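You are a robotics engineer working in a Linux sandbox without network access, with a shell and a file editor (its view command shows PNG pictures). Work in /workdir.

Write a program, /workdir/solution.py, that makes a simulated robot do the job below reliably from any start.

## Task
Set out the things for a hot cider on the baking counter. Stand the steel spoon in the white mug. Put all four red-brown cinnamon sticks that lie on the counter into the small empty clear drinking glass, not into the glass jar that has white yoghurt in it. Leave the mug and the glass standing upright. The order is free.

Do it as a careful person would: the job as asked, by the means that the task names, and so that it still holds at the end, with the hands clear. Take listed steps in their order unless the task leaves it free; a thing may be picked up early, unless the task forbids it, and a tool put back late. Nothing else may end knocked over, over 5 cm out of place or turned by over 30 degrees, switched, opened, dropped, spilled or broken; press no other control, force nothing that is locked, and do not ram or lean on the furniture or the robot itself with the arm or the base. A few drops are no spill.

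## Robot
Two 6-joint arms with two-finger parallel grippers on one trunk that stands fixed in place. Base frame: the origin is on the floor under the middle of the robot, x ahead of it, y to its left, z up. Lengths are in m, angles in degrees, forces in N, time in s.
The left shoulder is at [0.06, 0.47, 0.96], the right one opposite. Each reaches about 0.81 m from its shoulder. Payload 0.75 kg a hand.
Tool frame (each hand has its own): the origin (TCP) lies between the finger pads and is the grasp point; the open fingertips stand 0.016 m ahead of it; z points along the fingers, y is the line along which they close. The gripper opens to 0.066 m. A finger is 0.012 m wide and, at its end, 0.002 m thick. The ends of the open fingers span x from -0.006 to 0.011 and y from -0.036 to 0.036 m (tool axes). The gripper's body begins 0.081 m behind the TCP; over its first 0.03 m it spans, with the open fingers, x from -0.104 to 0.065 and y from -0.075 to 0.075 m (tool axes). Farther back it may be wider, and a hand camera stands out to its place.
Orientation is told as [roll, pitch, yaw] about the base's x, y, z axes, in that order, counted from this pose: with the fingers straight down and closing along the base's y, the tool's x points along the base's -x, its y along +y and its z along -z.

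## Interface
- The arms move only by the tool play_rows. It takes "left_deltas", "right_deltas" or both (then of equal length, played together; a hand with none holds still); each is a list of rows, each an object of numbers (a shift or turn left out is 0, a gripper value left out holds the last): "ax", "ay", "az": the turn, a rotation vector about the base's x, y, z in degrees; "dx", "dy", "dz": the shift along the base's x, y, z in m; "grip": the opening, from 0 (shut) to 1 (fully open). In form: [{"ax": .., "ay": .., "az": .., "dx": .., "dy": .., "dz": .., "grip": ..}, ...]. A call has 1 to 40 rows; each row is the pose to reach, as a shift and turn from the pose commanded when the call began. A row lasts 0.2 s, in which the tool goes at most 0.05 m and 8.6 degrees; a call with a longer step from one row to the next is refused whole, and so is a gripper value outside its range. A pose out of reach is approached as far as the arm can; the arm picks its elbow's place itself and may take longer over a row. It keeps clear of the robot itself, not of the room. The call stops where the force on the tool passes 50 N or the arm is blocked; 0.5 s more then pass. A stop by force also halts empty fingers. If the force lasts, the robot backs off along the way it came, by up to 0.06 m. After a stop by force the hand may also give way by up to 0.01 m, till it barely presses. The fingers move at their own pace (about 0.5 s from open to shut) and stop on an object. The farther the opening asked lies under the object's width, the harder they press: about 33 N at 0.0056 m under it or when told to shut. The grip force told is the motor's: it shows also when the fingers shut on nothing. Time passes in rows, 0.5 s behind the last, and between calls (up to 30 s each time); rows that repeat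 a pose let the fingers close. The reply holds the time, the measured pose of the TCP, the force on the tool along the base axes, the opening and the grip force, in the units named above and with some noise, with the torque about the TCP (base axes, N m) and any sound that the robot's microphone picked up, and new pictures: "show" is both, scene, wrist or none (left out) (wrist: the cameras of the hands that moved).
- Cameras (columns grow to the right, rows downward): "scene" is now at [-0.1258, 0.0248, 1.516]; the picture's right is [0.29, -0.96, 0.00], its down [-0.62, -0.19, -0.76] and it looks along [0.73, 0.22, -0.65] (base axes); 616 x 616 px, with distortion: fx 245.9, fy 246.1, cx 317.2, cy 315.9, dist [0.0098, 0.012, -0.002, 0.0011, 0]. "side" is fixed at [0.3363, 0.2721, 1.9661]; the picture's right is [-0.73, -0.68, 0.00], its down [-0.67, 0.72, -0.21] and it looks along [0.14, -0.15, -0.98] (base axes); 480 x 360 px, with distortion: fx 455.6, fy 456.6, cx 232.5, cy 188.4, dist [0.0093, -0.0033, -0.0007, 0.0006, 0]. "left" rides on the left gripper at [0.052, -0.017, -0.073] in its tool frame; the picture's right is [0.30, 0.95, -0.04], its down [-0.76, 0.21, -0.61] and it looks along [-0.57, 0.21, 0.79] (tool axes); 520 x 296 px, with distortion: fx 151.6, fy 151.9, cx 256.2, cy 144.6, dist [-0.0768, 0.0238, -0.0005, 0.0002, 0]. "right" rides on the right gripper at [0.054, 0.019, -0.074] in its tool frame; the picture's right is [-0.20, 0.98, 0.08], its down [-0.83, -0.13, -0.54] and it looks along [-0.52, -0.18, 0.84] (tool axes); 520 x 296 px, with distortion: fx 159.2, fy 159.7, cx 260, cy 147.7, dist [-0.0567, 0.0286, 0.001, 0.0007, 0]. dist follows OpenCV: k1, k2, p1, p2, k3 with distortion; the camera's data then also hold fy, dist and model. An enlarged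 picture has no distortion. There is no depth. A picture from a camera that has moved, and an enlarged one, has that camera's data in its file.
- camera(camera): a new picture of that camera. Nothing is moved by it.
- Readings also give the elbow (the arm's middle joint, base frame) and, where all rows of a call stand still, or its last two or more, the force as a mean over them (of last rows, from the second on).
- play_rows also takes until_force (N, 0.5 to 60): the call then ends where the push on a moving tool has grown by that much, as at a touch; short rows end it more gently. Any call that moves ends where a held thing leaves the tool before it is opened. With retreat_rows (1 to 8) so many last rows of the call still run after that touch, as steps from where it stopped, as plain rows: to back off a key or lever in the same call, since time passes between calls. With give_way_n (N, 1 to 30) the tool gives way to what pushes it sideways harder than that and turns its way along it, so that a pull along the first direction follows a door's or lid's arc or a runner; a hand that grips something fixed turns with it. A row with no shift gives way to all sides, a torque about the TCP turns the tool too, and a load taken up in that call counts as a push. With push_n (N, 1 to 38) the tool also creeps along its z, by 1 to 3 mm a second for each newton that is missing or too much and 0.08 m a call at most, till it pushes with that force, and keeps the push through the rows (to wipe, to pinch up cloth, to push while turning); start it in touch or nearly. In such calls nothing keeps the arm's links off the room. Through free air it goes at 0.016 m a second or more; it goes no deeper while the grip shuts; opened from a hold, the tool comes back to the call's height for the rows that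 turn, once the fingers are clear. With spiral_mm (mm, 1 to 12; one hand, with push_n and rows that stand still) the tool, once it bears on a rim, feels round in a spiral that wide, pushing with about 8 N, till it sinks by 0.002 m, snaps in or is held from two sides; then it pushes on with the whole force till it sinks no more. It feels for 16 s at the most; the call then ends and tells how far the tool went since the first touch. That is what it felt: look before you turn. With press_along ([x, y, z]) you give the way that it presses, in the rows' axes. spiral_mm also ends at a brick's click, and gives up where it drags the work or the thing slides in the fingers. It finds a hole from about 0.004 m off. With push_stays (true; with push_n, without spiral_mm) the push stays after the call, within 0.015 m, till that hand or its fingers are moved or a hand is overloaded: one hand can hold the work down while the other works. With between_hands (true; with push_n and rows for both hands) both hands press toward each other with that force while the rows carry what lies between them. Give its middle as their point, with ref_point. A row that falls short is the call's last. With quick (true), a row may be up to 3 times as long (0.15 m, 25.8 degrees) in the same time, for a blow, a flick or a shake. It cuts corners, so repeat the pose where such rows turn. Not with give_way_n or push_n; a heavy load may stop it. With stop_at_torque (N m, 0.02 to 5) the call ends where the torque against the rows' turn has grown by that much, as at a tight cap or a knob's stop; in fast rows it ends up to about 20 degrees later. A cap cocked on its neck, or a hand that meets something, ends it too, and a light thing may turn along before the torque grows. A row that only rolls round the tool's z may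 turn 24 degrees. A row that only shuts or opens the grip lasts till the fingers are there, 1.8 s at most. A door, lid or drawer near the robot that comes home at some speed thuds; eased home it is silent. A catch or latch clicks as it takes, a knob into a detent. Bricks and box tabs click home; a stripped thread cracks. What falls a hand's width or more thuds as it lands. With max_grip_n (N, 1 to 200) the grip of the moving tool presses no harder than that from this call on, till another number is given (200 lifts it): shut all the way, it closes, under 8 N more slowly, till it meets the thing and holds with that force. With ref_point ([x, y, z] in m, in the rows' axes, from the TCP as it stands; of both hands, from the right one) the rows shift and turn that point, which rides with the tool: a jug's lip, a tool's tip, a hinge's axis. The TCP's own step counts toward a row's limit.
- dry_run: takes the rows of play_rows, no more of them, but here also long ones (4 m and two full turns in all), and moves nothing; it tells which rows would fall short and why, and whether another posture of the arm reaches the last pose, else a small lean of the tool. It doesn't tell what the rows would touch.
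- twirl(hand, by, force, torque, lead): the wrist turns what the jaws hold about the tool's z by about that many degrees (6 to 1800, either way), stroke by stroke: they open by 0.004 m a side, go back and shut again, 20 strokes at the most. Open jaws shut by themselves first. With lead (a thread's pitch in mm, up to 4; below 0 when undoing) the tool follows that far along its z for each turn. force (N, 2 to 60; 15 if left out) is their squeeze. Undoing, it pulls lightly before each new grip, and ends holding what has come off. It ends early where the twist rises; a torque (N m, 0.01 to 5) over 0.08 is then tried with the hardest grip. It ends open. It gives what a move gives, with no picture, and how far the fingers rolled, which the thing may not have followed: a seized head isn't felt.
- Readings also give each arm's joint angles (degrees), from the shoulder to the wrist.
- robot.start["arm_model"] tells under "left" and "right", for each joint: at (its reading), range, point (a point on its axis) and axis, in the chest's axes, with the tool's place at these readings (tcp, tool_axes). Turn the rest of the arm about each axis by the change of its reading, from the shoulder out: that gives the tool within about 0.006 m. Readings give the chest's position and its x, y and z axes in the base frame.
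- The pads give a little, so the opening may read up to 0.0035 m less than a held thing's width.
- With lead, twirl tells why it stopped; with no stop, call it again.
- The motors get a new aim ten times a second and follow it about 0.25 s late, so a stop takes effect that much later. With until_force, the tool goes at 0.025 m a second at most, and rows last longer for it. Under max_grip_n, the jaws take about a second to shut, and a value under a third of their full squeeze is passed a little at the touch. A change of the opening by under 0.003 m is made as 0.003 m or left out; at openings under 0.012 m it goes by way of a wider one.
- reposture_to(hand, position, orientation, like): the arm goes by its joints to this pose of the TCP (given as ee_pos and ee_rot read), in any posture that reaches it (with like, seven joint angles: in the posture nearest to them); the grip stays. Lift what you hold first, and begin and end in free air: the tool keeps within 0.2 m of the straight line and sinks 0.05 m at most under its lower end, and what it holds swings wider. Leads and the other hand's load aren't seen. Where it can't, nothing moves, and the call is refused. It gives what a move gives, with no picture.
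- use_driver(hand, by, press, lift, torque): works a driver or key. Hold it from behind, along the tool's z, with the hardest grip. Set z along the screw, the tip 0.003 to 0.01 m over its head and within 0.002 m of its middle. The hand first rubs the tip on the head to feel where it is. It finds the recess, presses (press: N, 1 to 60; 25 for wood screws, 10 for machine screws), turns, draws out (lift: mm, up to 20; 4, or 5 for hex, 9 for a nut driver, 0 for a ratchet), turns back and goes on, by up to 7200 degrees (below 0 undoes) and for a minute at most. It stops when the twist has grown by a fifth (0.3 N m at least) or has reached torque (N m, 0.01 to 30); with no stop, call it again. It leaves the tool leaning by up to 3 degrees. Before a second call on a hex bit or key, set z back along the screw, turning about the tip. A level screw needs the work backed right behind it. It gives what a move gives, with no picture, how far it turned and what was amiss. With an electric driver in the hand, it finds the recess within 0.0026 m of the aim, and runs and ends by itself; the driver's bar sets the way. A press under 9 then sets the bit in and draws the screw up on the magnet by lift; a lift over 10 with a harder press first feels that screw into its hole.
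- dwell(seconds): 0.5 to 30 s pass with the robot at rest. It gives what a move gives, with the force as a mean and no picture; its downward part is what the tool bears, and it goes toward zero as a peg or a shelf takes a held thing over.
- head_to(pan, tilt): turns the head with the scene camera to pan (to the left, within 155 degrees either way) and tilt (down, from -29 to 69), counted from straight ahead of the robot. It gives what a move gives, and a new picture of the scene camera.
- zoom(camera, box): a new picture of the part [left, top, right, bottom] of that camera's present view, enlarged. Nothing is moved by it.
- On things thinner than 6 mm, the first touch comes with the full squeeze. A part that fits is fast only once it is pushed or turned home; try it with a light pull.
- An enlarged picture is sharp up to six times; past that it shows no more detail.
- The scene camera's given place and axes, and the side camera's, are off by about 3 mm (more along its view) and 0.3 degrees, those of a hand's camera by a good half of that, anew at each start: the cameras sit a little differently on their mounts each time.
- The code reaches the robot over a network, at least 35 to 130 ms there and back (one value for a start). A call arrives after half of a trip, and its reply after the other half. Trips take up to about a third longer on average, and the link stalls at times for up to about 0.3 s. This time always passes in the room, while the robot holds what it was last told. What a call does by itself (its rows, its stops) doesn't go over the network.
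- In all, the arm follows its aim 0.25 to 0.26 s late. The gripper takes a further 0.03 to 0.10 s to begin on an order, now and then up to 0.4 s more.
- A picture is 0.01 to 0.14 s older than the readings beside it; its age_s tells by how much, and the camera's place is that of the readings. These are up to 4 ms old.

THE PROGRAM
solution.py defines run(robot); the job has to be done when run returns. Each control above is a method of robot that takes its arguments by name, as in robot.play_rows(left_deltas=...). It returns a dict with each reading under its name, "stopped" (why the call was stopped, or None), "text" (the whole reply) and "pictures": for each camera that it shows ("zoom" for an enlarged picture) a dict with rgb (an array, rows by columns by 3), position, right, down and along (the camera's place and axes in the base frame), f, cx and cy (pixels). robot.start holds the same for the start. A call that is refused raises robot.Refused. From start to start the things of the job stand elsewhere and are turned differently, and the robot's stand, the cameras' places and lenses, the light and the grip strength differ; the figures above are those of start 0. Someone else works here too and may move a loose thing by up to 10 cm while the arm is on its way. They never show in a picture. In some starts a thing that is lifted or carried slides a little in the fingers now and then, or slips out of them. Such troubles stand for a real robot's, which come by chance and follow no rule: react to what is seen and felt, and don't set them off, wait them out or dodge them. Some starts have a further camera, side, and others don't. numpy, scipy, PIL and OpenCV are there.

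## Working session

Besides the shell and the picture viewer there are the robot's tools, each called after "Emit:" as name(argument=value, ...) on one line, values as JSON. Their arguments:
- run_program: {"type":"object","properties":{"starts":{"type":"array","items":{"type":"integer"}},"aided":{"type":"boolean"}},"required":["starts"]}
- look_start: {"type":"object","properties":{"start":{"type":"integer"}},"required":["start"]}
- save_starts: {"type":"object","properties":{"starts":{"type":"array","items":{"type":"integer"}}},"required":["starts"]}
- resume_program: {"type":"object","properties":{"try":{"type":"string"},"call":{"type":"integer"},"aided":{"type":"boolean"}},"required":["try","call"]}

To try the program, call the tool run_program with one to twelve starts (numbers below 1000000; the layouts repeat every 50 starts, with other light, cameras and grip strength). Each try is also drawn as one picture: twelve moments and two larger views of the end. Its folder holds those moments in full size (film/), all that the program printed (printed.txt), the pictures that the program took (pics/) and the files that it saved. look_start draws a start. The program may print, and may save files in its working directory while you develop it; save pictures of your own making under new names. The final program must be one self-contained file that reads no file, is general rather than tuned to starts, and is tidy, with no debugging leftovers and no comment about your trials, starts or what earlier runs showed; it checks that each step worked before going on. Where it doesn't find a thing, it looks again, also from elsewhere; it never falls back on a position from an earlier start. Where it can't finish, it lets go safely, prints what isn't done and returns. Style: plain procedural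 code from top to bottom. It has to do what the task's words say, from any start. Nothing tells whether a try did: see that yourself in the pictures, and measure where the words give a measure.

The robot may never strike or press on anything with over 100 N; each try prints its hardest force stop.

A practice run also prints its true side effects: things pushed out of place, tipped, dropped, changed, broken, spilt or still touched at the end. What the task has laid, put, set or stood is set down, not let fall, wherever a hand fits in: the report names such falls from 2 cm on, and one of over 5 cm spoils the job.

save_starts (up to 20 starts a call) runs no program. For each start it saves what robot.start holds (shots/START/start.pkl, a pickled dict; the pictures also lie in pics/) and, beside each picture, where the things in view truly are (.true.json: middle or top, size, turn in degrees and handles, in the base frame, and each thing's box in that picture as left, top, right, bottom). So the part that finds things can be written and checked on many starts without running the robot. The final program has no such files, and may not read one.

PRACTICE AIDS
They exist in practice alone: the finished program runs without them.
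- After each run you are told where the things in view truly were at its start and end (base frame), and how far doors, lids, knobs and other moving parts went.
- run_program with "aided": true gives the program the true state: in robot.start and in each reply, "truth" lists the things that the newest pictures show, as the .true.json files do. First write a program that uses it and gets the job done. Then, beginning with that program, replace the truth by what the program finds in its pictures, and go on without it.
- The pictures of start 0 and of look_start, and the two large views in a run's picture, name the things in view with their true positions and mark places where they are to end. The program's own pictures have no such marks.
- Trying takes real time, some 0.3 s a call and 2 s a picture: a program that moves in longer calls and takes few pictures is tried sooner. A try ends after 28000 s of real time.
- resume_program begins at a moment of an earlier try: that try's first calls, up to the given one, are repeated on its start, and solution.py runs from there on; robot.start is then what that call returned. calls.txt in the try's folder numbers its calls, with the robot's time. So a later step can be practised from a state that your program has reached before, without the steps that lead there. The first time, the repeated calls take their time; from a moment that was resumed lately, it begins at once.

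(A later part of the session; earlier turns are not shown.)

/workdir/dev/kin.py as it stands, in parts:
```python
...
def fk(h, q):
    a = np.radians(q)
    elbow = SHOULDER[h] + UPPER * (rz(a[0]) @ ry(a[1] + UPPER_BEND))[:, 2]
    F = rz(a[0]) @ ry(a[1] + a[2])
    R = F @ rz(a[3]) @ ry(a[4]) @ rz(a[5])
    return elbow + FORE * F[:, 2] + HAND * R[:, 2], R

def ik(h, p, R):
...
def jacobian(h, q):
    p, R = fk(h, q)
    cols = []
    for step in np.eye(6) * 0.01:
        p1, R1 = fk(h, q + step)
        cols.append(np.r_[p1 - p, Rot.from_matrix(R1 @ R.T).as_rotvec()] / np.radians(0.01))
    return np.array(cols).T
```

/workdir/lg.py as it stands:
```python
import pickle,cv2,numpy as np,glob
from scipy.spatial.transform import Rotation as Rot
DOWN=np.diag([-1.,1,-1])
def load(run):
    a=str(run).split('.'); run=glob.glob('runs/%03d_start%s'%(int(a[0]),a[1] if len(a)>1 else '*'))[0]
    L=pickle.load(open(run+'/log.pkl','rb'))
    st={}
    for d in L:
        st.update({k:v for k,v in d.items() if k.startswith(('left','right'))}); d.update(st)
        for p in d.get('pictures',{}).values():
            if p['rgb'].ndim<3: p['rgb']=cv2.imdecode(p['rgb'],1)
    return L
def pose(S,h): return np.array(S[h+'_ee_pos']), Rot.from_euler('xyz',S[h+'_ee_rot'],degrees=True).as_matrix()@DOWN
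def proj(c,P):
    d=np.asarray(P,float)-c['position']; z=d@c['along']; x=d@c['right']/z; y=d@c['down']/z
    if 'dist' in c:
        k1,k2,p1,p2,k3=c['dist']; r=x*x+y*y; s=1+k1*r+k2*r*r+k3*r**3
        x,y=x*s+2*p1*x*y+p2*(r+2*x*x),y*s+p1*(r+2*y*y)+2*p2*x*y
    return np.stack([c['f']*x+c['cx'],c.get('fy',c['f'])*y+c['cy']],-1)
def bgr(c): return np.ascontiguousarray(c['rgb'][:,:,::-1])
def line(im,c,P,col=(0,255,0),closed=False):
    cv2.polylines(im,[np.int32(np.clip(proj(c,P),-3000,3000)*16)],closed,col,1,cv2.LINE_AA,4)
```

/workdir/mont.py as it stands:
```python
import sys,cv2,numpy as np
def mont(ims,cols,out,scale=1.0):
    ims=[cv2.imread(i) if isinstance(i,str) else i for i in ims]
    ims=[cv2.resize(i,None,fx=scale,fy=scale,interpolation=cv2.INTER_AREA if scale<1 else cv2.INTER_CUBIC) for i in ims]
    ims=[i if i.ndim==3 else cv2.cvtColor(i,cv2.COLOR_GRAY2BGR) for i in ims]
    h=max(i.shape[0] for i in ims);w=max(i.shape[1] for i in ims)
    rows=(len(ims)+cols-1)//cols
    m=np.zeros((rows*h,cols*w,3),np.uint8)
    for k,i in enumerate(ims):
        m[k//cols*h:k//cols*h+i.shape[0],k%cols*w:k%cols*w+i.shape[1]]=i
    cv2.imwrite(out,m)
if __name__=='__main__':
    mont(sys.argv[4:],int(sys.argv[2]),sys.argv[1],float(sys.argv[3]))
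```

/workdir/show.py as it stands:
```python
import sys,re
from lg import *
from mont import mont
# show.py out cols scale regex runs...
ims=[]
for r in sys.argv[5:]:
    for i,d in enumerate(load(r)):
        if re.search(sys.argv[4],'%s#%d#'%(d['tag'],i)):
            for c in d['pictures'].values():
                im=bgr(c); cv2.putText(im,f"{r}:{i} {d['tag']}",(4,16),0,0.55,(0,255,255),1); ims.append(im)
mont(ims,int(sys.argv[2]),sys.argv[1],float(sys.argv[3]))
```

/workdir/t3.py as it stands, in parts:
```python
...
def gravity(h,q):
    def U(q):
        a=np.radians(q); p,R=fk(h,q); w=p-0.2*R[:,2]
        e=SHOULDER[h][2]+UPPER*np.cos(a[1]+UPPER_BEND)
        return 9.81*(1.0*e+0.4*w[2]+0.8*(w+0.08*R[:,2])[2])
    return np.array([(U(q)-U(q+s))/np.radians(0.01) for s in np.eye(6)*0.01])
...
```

```bash
cd /workdir; python3 show.py v/a.png 6 0.5 '^(glass|mug|spoon)#' 5.0 5.1 5.3 5.6 5.8 5.9;  python3 show.py v/b.png 6 0.5 '^(glass|mug|spoon)#' 5.10 5.11 5.13 5.14 5.16 5.17
```

```text
(no output)
```

View /workdir/v/a.png

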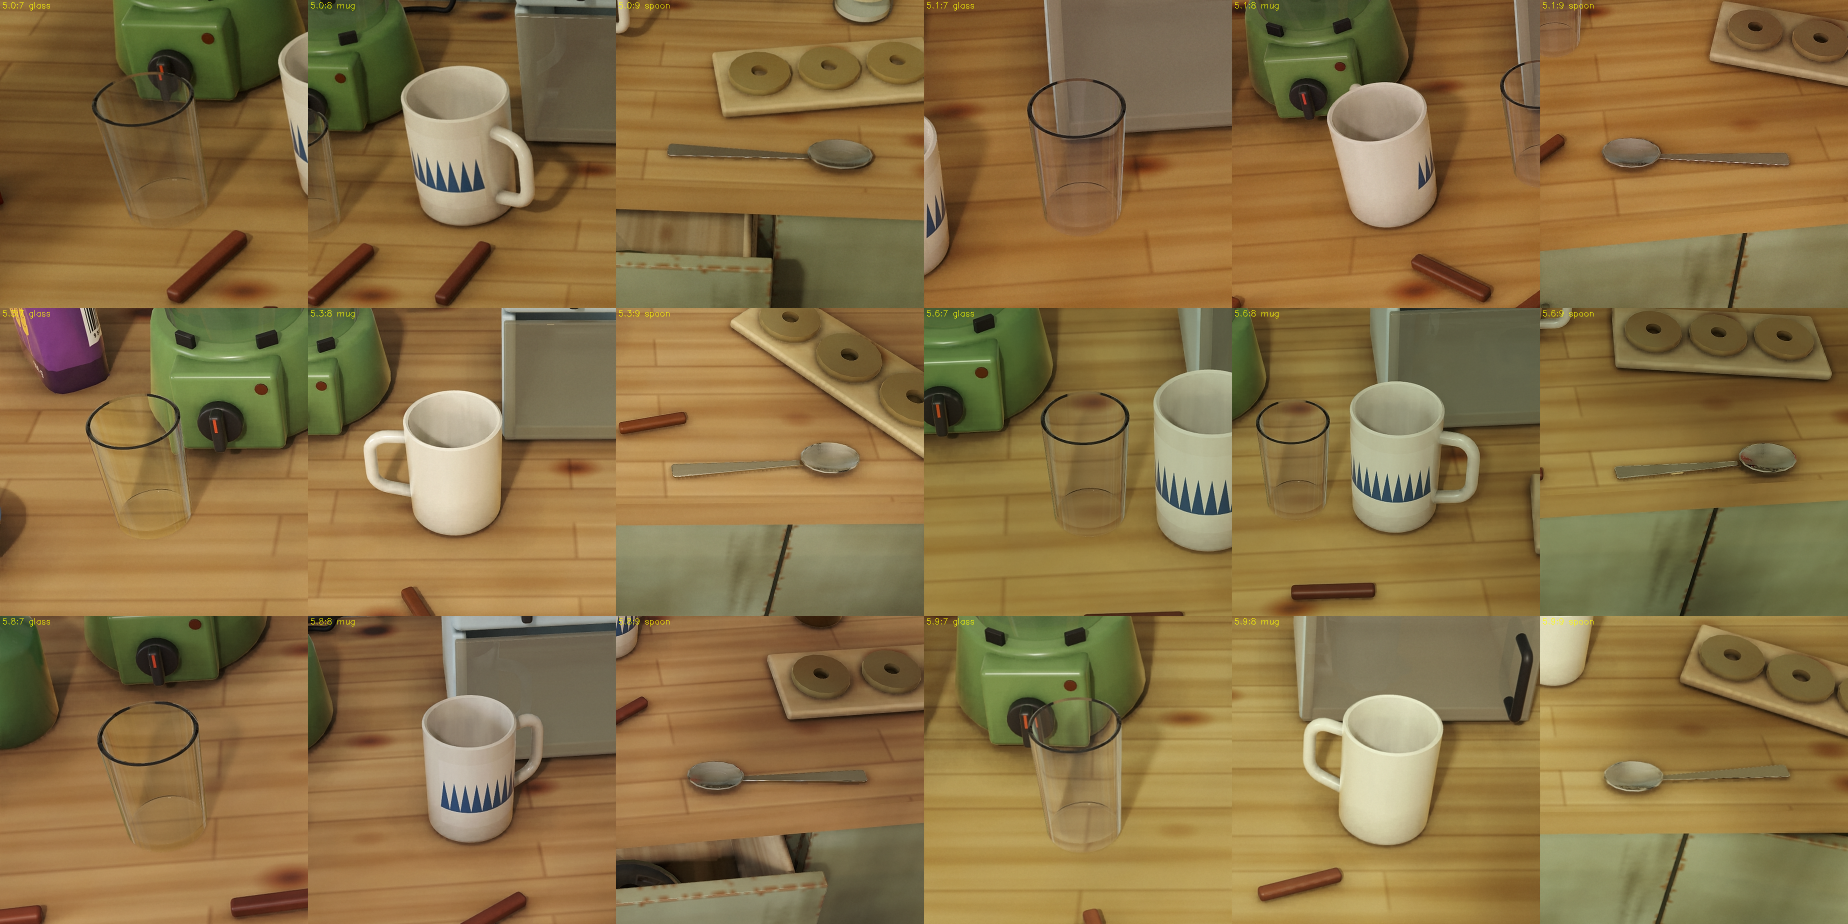

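View /workdir/v/b.png

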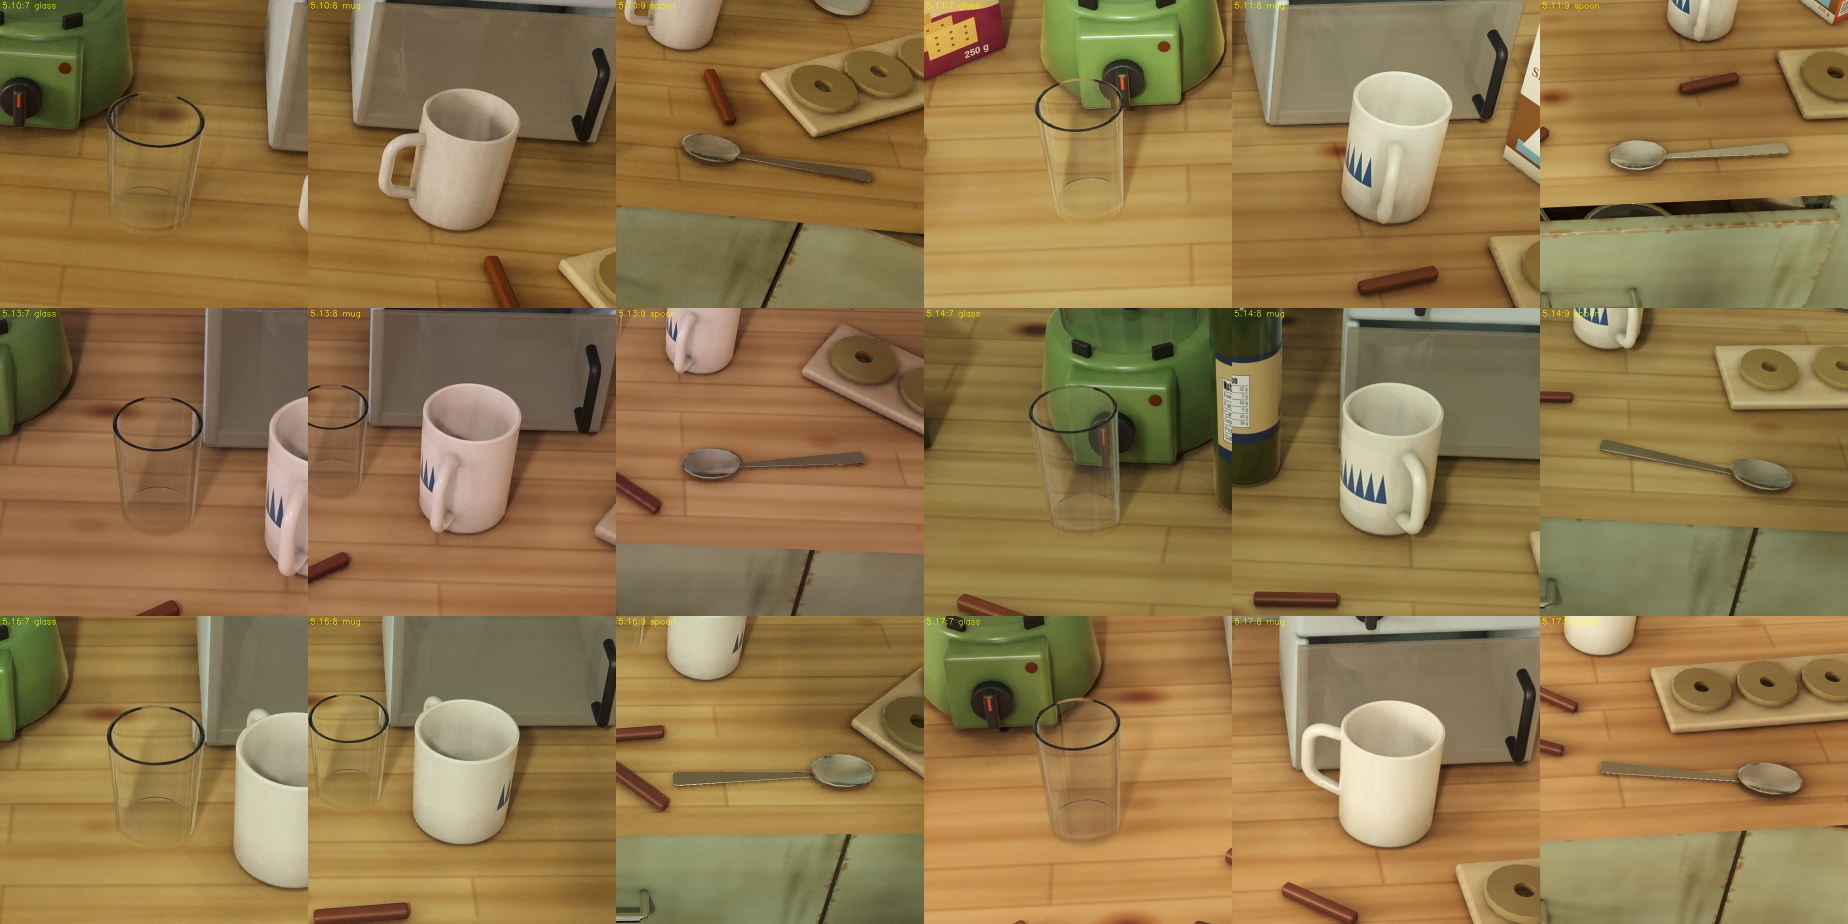

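```bash
cd /workdir; cat > t4.py <<'E'
from lg import *
exec(open('dev/kin.py').read())
exec(open('t3.py').read().split('def skew')[0])
from scipy.optimize import least_squares
data=[]
for r in open('D1').read().split():
    L=load(r)
    for h in('left','right'):
        X=[d for d in L if d.get('h')==h]
        if len(X)<15: continue
        q0=ik(h,*pose(L[0],h)); seq=[]
        for d in X:
            q=ik(h,*pose(d,h)); seq.append((np.array(d['path']),np.array([gravity(h,x) for x in d['path']]),q,np.linalg.inv(jacobian(h,q)),fk(h,q)[1],jacobian(h,q)))
        def f(x):
            q=q0.copy(); out=[]
            for path,g,qm,Ji,R,J in seq:
                off=np.degrees(Ji@np.r_[x[:3]/1000,R@np.radians(x[3:6])])
                for c,gg in zip(path,g):
                    mid=c+off+np.r_[0,x[6:10],0]*gg; w=np.abs(x[10:16])+np.r_[0,x[16:18],0,0,0]*np.abs(gg)
                    q=np.clip(q,mid-w,mid+w)
                e=J@np.radians(q-qm); out.append(np.r_[e[:3]*1000,np.degrees(e[3:])*3]); q=qm.copy()
            return np.r_[np.ravel(out),(x-x0)*0.3]
        x0=np.r_[np.zeros(6),0.2,0.2,0.7,1.5,0.1,0.5,0.4,0.1,0.2,0.1,0.05,0.05]
        s=least_squares(f,x0,loss='soft_l1',max_nfev=25); e=s.fun[:-18].reshape(-1,6)
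        print(r.ljust(4),h[0],'c',np.round(s.x[:6],1),'sag',s.x[6:10],'w',np.abs(s.x[10:16]),s.x[16:],'res %.1f'%np.linalg.norm(e[:,:3],axis=1).mean()); data.append(s.x)
print(np.median(data,0)); print(gravity('left',np.array([0,-10,120,0,40,0.])),gravity('left',np.array([0,37,45,20,60,0.])))
E
python3 t4.py | cut -c1-170
```

```text
4    l c [-1.9  2.2  8.5  0.9 -0.7  0.1] sag [ 0.19  0.18  0.81 -0.59] w [0.14 0.6  0.4  0.08 0.25 0.12] [0.08 0.05] res 1.5
4    r c [-1.2  1.1  2.6  0.  -0.6 -0.1] sag [0.19 0.11 0.9  0.57] w [0.15 0.49 0.71 0.   0.28 0.04] [ 0.09 -0.05] res 1.9
5.0  l c [-1.3  1.8  4.1  0.5 -0.6 -0.1] sag [0.18 0.13 0.58 0.54] w [0.12 0.7  0.17 0.21 0.23 0.13] [0.07 0.06] res 1.2
5.1  l c [-0.9  0.2  4.8  0.6 -0.7 -0. ] sag [0.16 0.18 0.81 0.57] w [0.08 0.38 0.66 0.12 0.27 0.21] [ 0.1  -0.06] res 1.2
5.3  l c [-1.4  1.6  5.5  0.8 -0.7 -0. ] sag [ 0.17  0.15  0.61 -0.49] w [0.09 0.66 1.   0.06 0.18 0.09] [ 0.07 -0.16] res 1.1
5.3  r c [-0.8  0.5  2.4  0.1 -0.6 -0.1] sag [ 0.17  0.13  1.31 -1.03] w [0.11 0.38 0.32 0.12 0.38 0.1 ] [0.11 0.03] res 1.2
5.6  l c [-1.4  2.8  6.4  1.  -0.5 -0. ] sag [0.18 0.13 0.71 0.22] w [0.12 0.81 0.66 0.14 0.15 0.15] [ 0.06 -0.06] res 1.3
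5.6  r c [ 0.2  0.5  3.  -0.1 -0.7 -0.2] sag [0.17 0.18 0.89 0.53] w [0.12 0.52 0.87 0.05 0.2  0.1 ] [ 0.1 -0.1] res 0.9
5.8  l c [-0.8  1.8  5.9  0.9 -0.6  0.1] sag [0.12 0.21 1.02 0.46] w [0.1  0.61 0.02 0.09 0.2  0.13] [0.05 0.15] res 0.9
5.8  r c [-0.7  0.5  2.3  0.  -0.5 -0.2] sag [0.17 0.13 1.25 0.1 ] w [0.14 0.51 0.46 0.14 0.29 0.12] [ 0.08 -0.  ] res 1.1
5.9  l c [-0.6 -0.3  2.3  0.1 -0.7  0. ] sag [0.18 0.14 0.31 0.03] w [0.16 0.49 0.71 0.2  0.28 0.18] [ 0.09 -0.04] res 1.3
5.9  r c [-1.9 -2.5  7.3 -1.  -0.5 -0. ] sag [0.18 0.13 0.77 0.17] w [0.18 0.39 0.33 0.12 0.33 0.18] [0.11 0.06] res 1.2
5.10 r c [-1.2 -1.3  6.1 -0.8 -0.7 -0.1] sag [0.18 0.15 1.12 0.23] w [0.14 0.67 0.07 0.07 0.21 0.05] [0.08 0.11] res 1.6
5.11 l c [-1.1 -1.1  1.8 -0.2 -0.4  0.1] sag [ 0.18  0.08 -0.18  0.71] w [0.18 0.5  0.08 0.18 0.25 0.23] [0.08 0.11] res 2.2
5.11 r c [ 0.7  0.5  3.3  0.  -0.5 -0. ] sag [0.17 0.16 1.13 1.15] w [0.07 0.41 0.53 0.09 0.19 0.27] [ 0.11 -0.01] res 1.1
5.13 l c [-1.   2.6  6.5  1.  -0.2 -0. ] sag [0.17 0.11 0.21 1.  ] w [0.24 0.28 0.24 0.11 0.44 0.2 ] [0.12 0.07] res 1.5
5.13 r c [-1.2 -2.9  6.9 -0.7 -0.9 -0.1] sag [0.16 0.09 0.88 1.74] w [0.21 0.63 0.43 0.13 0.26 0.17] [ 0.04 -0.  ] res 2.0
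5.14 l c [-1.9  3.   5.9  0.8 -0.5  0.1] sag [0.19 0.06 0.79 0.67] w [0.17 0.57 0.03 0.19 0.31 0.19] [0.09 0.12] res 1.4
5.14 r c [ 0.6  0.3  1.9  0.1 -0.7  0. ] sag [0.16 0.15 0.72 0.04] w [0.11 0.3  0.01 0.28 0.31 0.26] [0.12 0.1 ] res 1.4
5.16 l c [-1.4 -0.4  1.9  0.1 -0.8  0.1] sag [0.18 0.14 0.87 0.28] w [0.21 0.71 0.01 0.27 0.37 0.32] [0.09 0.19] res 1.2
5.16 r c [-1.5 -2.   6.9 -0.8 -0.8 -0. ] sag [0.19 0.11 0.49 0.98] w [0.14 0.9  0.76 0.14 0.25 0.17] [ 0.05 -0.09] res 1.1
5.17 l c [ 0.3  1.5  3.5  1.1 -0.7  0. ] sag [0.1  0.27 1.24 0.31] w [0.16 0.23 0.   0.07 0.23 0.15] [0.14 0.14] res 1.7
5.17 r c [ 0.3 -0.7  1.  -0.8 -0.7 -0.1] sag [0.08 0.28 0.46 0.65] w [0.13 0.22 0.02 0.29 0.47 0.25] [0.15 0.27] res 3.5
[-1.09  0.46  4.07  0.07 -0.65 -0.04  0.17  0.14  0.81  0.46  0.14  0.51  0.33  0.12  0.26  0.17  0.09  0.05]
[ 0.    3.78  3.63 -0.    0.31  0.  ] [ 0.    8.81  3.88 -0.18  0.37  0.  ]
```

```bash
cd /workdir && ls && ls dev runs | head -80 && cat dev/base.py dev/kin.py
```

```text
D1
dev
lg.py
mont.py
pics
runs
shots
show.py
solution.py
start0
t1.py
t2.py
t3.py
t4.py
tr.py
v
dev:
base.py
e1.py
e2.py
e3.py
kin.py
plan0.py
vis0.py

runs:
002_start2
003_start2
004_start4
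005_start0
005_start1
005_start10
005_start11
005_start13
005_start14
005_start16
005_start17
005_start3
005_start6
005_start8
005_start9
import pickle, time
import numpy as np
import cv2
from scipy.spatial.transform import Rotation as Rot

DOWN = np.diag([-1.0, 1.0, -1.0])
LOG = []
S = {}

def note(tag, r):
    S.update({k: v for k, v in r.items() if k != 'pictures'})
    d = dict(r); d['tag'] = tag
    d['pictures'] = {c: dict(p, rgb=cv2.imencode('.png', np.ascontiguousarray(p['rgb']))[1]) for c, p in r.get('pictures', {}).items()}
    LOG.append(d)
    return r

def dump():
    pickle.dump(LOG, open('log.pkl', 'wb'))

def pose(h):
    return np.array(S[h + '_ee_pos']), Rot.from_euler('xyz', S[h + '_ee_rot'], degrees=True).as_matrix() @ DOWN

def ori(az, tilt, roll=0):
    return Rot.from_euler('ZYZ', [az, 180 - tilt, roll], degrees=True).as_matrix()

def rows_to(h, p, R, grip=None, step=0.04, astep=7.5):
    p0, R0 = pose(h)
    d = np.array(p) - p0
    w = Rot.from_matrix(R @ R0.T).as_rotvec(degrees=True)
    n = int(max(1, np.ceil(np.linalg.norm(d) / step), np.ceil(np.linalg.norm(w) / astep)))
    rows = []
    for i in range(1, n + 1):
        t = i / n
        r = dict(zip(['dx', 'dy', 'dz', 'ax', 'ay', 'az'], map(float, np.r_[d * t, w * t])))
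        if grip is not None: r['grip'] = grip
        rows.append(r)
    return rows

def go(robot, h, p, R, grip=None, step=0.04, tag='go', **kw):
    r = note(tag, robot.play_rows(**{h + '_deltas': rows_to(h, p, R, grip, step)}, **kw))
    p1, R1 = pose(h)
    print(tag, h, 'err', np.round((p1 - p) * 1000, 1), np.round(Rot.from_matrix(R1 @ R.T).as_rotvec(degrees=True), 1), 'F', S[h + '_contact_force'], 'q', S[h + '_joint angles'], 'gap', S[h + '_finger_gap'], r['stopped'])
    return r

SHOULDER = {'left': np.array([0.06, 0.47, 0.96]), 'right': np.array([0.06, -0.47, 0.96])}
SIGNS = {'left': np.array([-1, 1, 1, -1, 1, -1]), 'right': np.ones(6)}
UPPER, UPPER_BEND, FORE, HAND = np.hypot(0.06, 0.3), np.arctan2(0.06, 0.3), 0.3, 0.2

def ry(a):
    c, s = np.cos(a), np.sin(a)
    return np.array([[c, 0, s], [0, 1, 0], [-s, 0, c]])

def rz(a):
    c, s = np.cos(a), np.sin(a)
    return np.array([[c, -s, 0], [s, c, 0], [0, 0, 1]])

def fk(h, q):
    a = np.radians(q)
    elbow = SHOULDER[h] + UPPER * (rz(a[0]) @ ry(a[1] + UPPER_BEND))[:, 2]
    F = rz(a[0]) @ ry(a[1] + a[2])
    R = F @ rz(a[3]) @ ry(a[4]) @ rz(a[5])
    return elbow + FORE * F[:, 2] + HAND * R[:, 2], R

def ik(h, p, R):
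    w = p - HAND * R[:, 2] - SHOULDER[h]
    d = np.linalg.norm(w)
    c = (d * d - UPPER ** 2 - FORE ** 2) / (2 * UPPER * FORE)
    if abs(c) > 1:
        return None
    bend = np.arccos(c)
    q1 = np.arctan2(w[1], w[0])
    q2 = np.arccos(w[2] / d) - np.arctan2(FORE * np.sin(bend), UPPER + FORE * c) - UPPER_BEND
    q3 = bend + UPPER_BEND
    W = (rz(q1) @ ry(q2 + q3)).T @ R
    return np.degrees([q1, q2, q3, np.arctan2(W[1, 2], W[0, 2]), np.arccos(np.clip(W[2, 2], -1, 1)), np.arctan2(W[2, 1], -W[2, 0])])

def joints(h, s=None):
    return np.delete((s or S)[h + '_joint angles'], 2) * SIGNS[h]

def jacobian(h, q):
    p, R = fk(h, q)
    cols = []
    for step in np.eye(6) * 0.01:
        p1, R1 = fk(h, q + step)
        cols.append(np.r_[p1 - p, Rot.from_matrix(R1 @ R.T).as_rotvec()] / np.radians(0.01))
    return np.array(cols).T
```

```bash
cd /workdir && cat dev/plan0.py dev/e3.py
```

```text
HAND_BALLS = np.array(
    [[x, y, -0.095, 0.017] for x in (-0.008, 0.014) for y in (-0.064, -0.035, 0.0, 0.035, 0.064)]
    + [[x, y, -0.05, 0.016] for x in (-0.017, 0.017) for y in (-0.03, 0.03)]
    + [[0.056, y, -0.083, 0.015] for y in (-0.018, 0.018)]
    + [[-0.085, y, -0.118, 0.031] for y in (-0.006, 0.006)]
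    + [[-0.045, 0, -0.135, 0.02], [0, 0, -0.13, 0.035], [0, 0, -0.165, 0.037], [0, 0, -0.2, 0.042]])
LOW = np.array([-170, -100, 24, -168, 14, -168])
HIGH = np.array([170, 67, 172, 168, 122, 168])

def reach(h, p, R):
    q = ik(h, p, R)
    return q if q is not None and np.all(q > LOW) and np.all(q < HIGH) else None

def strain(q):
    return (max(0, 50 - q[2]) / 15) ** 2 + (max(0, 30 - q[4]) / 12) ** 2 + (max(0, abs(q[5]) - 150) / 18) ** 2 + (max(0, abs(q[3]) - 120) / 40) ** 2 + (max(0, q[4] - 110) / 12) ** 2 + (max(0, q[2] - 155) / 12) ** 2

def clearance(p, R, obs):
    P = p + HAND_BALLS[:, :3] @ R.T
    side = np.linalg.norm(P[:, None, :2] - obs[None, :, :2], axis=2) - obs[:, 2]
    up = P[:, None, 2] - obs[:, 3]
    d = np.where((side > 0) & (up > 0), np.hypot(side, up), np.maximum(side, up))
    return (d - HAND_BALLS[:, 3:]).min()

def cost(h, ps, R, obs):
    qs = [reach(h, p, R) for p in ps]
    if any(q is None for q in qs): return np.inf
    c = clearance(ps[0], R, obs)
    return max(map(strain, qs)) + (max(0, 0.03 - c) / 0.01) ** 2

UP = np.array([0, 0, 1.0])
def heading(v): return np.degrees(np.arctan2(v[1], v[0]))
def unit(a): return np.array([np.cos(np.radians(a)), np.sin(np.radians(a)), 0])

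def plan_truth(T):
    mug = min((t for t in T if t['name'] == 'mug'), key=lambda t: abs(t['centre'][1]))
    glass = [t for t in T if t['name'] == 'glass'][0]
    spoon = [t for t in T if t['name'] == 'spoon'][0]
    z0 = glass['foot_top_z'][0]
    mc = np.array(mug['centre']) - unit(mug['yaw']) * (mug['size'][0] - mug['size'][1]) / 2
    G = np.array([*glass['centre'][:2], glass['size'][0] / 2, glass['foot_top_z'][1]])
    M = np.array([*mc[:2], mug['size'][1] / 2, mug['foot_top_z'][1]]); H = np.array([*mug['handles'][0][:2], 0.012, M[3] - 0.01])
    out = []
    def place(h, C, obs, tilts, dz, hover):
        o = []
        for az in range(-110, 111, 5):
            for tilt, pen in tilts:
                p = np.array([C[0], C[1], C[3] + dz]); R = ori(az, tilt, 180)
                o.append((cost(h, [p, p + hover * UP], R, obs) + pen + (az / 100) ** 2, az, tilt, p))
        return min(o, key=lambda x: x[0])
    pl = {h: place(h, G, np.array([M, H]), [(t, ((t - 30) / 12) ** 2) for t in range(30, 66, 5)], -0.01, 0.09) for h in SHOULDER}
    for t in T:
        if t['name'] != 'cinnamon stick': continue
        o = []
        for h in SHOULDER:
            for az in (t['yaw'], t['yaw'] + 180):
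                for tilt in (45, 38, 30):
                    R = ori(az, tilt); tip = np.array([*t['centre'][:2], z0]) - unit(az) * (t['size'][0] / 2 - 0.012)
                    p = tip - R @ [0.0055, 0, 0.016]
                    o.append((cost(h, [p, p + 0.06 * UP], R, np.array([G, M, H])) + pl[h][0] + ((45 - tilt) / 10) ** 2, h, az, tilt, p, pl[h]))
        out.append(min(o, key=lambda x: x[0]))
    o = []
    for h in SHOULDER:
        for tilt in range(-25, 46, 5):
            az = spoon['yaw']; R = ori(az, tilt); tip = np.array([*spoon['centre'][:2], z0]) - unit(az) * (0.135 - spoon['size'][0] / 2)
            p = tip - R @ [0.0055 * np.sign(tilt), 0, 0.016]
            c = cost(h, [p, p + 0.06 * UP], R, np.array([G, M, H]))
            if c < np.inf:
                b = place(h, M, np.array([G, H]), [(90 - tilt - l, ((l - 15) / 12) ** 2) for l in (5, 15, 22)], 0.035, 0.12)
                o.append((c + b[0] + ((tilt - 15) / 20) ** 2, h, az, tilt, p, b))
    out.append(min(o, key=lambda x: x[0]))
    return out, G, M, z0

CMD, WAY = {}, {}
SLACK = np.array([0.25, 1.5, 1.0, 0.3, 0.4, 0.2])
def play(robot, h, targets, grip=None, tag='play', step=0.04, **kw):
    qs = [CMD[h]]
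    for q in targets:
        a = qs[-1]; n = 1
        while True:
            seg = [a + (q - a) * i / n for i in range(n + 1)]
            ps = [fk(h, x) for x in seg]
            if np.abs(q - a).max() / n < 10 and all(np.linalg.norm(u[0] - v[0]) < step and np.degrees(Rot.from_matrix(u[1] @ v[1].T).magnitude()) < 8 for u, v in zip(ps, ps[1:])): break
            n += 1
        qs += seg[1:]
    qs = qs[1:]
    while qs:
        part, qs = qs[:40], qs[40:]
        p0, R0 = fk(h, CMD[h]); rows = []; prev = CMD[h]
        for q in part:
            p, R = fk(h, q)
            r = dict(zip(['dx', 'dy', 'dz', 'ax', 'ay', 'az'], map(float, np.r_[p - p0, Rot.from_matrix(R @ R0.T).as_rotvec(degrees=True)])))
            if grip is not None: r['grip'] = grip
            rows.append(r)
            WAY[h] = np.clip(WAY[h] + (q - prev) / (SLACK / 2), -1, 1); prev = q
        r = note(tag, robot.play_rows(**{h + '_deltas': rows}, **kw))
        CMD[h] = np.array(part[-1]); LOG[-1].update(cmd=CMD[h], h=h, path=part, way=WAY[h])
        if r['stopped']: print('STOP', r['stopped'])
    return r

def settle(robot, h, p, R, tol=0.002):
    q = ik(h, p, R); errs = []
    for i in range(5):
        e = pose(h)[0] - p; errs.append(round(1000 * np.linalg.norm(e), 1))
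        if np.linalg.norm(e) < tol or i == 4: break
        d = q - ik(h, *pose(h))
        d[np.abs(d) < [0.08, 0.1, 0.12, 0.4, 0.25, 0.6]] = 0
        play(robot, h, [CMD[h] + d + (np.sign(d) - WAY[h]) * (d != 0) * SLACK / 2], tag='settle')
    pass

def zoom_at(robot, tag, name, P, half):
    c = CAM[name]
    d = np.asarray(P) - c['position']; z = d @ c['along']
    u = np.array([c['f'] * (d @ c['right']) / z + c['cx'], c['f'] * (d @ c['down']) / z + c['cy']])
    H, W = c['rgb'].shape[:2]
    s = np.array([W / H, 1]) * half * c['f'] / z
    return note(tag, robot.zoom(camera=name, box=[int(x) for x in np.clip(np.r_[u - s, u + s], 0, [W, H, W, H])]))

CAM = {}
def via(h, q):
    return ik(h, SHOULDER[h] + unit(q[0]) * 0.36 + 0.2 * UP, ori(q[0], 25))

def run(robot):
    np.set_printoptions(suppress=True, linewidth=200)
    note('start', robot.start)
    try:
        PARK = {h: ik(h, SHOULDER[h] + [0.24, 0, 0.24], ori(0, 0)) for h in SHOULDER}
        for h in SHOULDER:
            CMD[h] = ik(h, *pose(h)); WAY[h] = np.zeros(6)
            play(robot, h, [PARK[h]])
        r = note('head', robot.head_to(pan=0, tilt=40)); CAM['scene'] = r['pictures']['scene']
        T = r['truth']
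        o, G, M, z0 = plan_truth(T)
        for i, y in enumerate([0.42, 0.0, -0.42]):
            zoom_at(robot, 'tile%d' % i, 'scene', [0.55, y, 0.92], 0.27)
        zoom_at(robot, 'glass', 'scene', [*G[:2], z0 + 0.05], 0.11)
        zoom_at(robot, 'mug', 'scene', [*M[:2], z0 + 0.05], 0.13)
        zoom_at(robot, 'spoon', 'scene', [t for t in T if t['name'] == 'spoon'][0]['centre'], 0.15)
        ok = [x for x in o[:-1] if x[0] < 7][:2]
        for k, (c, h, az, tilt, p, b) in enumerate(ok + [o[-1]]):
            if c > 7: continue
            kind = 'spoon' if k == len(ok) else 'stick'
            R = ori(az, tilt)
            q = ik(h, p + 0.07 * UP, R); hi = ik(h, p + 0.16 * UP - 0.04 * unit(q[0]), R)
            play(robot, h, [via(h, q), hi, q], grip=0.5)
            for dz in (0.07, 0.022):
                play(robot, h, [CMD[h] + ik(h, p + dz * UP, R) - ik(h, p + 0.07 * UP, R)])
                settle(robot, h, p + dz * UP, R)
                note('%s_hand_%d' % (kind, dz * 1000), robot.camera(camera=h))
            zoom_at(robot, kind + '_scene', 'scene', p, 0.12)
            play(robot, h, [q, hi, via(h, q)])
            if k == 0: continue
            R = ori(b[1], b[2], 180); p = b[3]
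            hs = (0.09, 0.045) if kind == 'stick' else (0.12, 0.03)
            q = ik(h, p + hs[0] * UP, R); hi = ik(h, p + (hs[0] + 0.04) * UP - 0.1 * unit(q[0]), R)
            v = via(h, q); v[5] = q[5]; hi[5] = q[5]
            play(robot, h, [v, hi, q], grip=0.15)
            for dz in hs:
                play(robot, h, [CMD[h] + ik(h, p + dz * UP, R) - ik(h, p + hs[0] * UP, R)])
                settle(robot, h, p + dz * UP, R)
                CAM[h] = note('%s_put_%d' % (kind, dz * 1000), robot.camera(camera=h))['pictures'][h]
                if kind == 'stick': zoom_at(robot, 'putzoom_%d' % (dz * 1000), h, p, 0.06)
            zoom_at(robot, kind + '_putscene', 'scene', p, 0.12)
            play(robot, h, [q, hi, v, PARK[h]])
    finally:
        dump()
```

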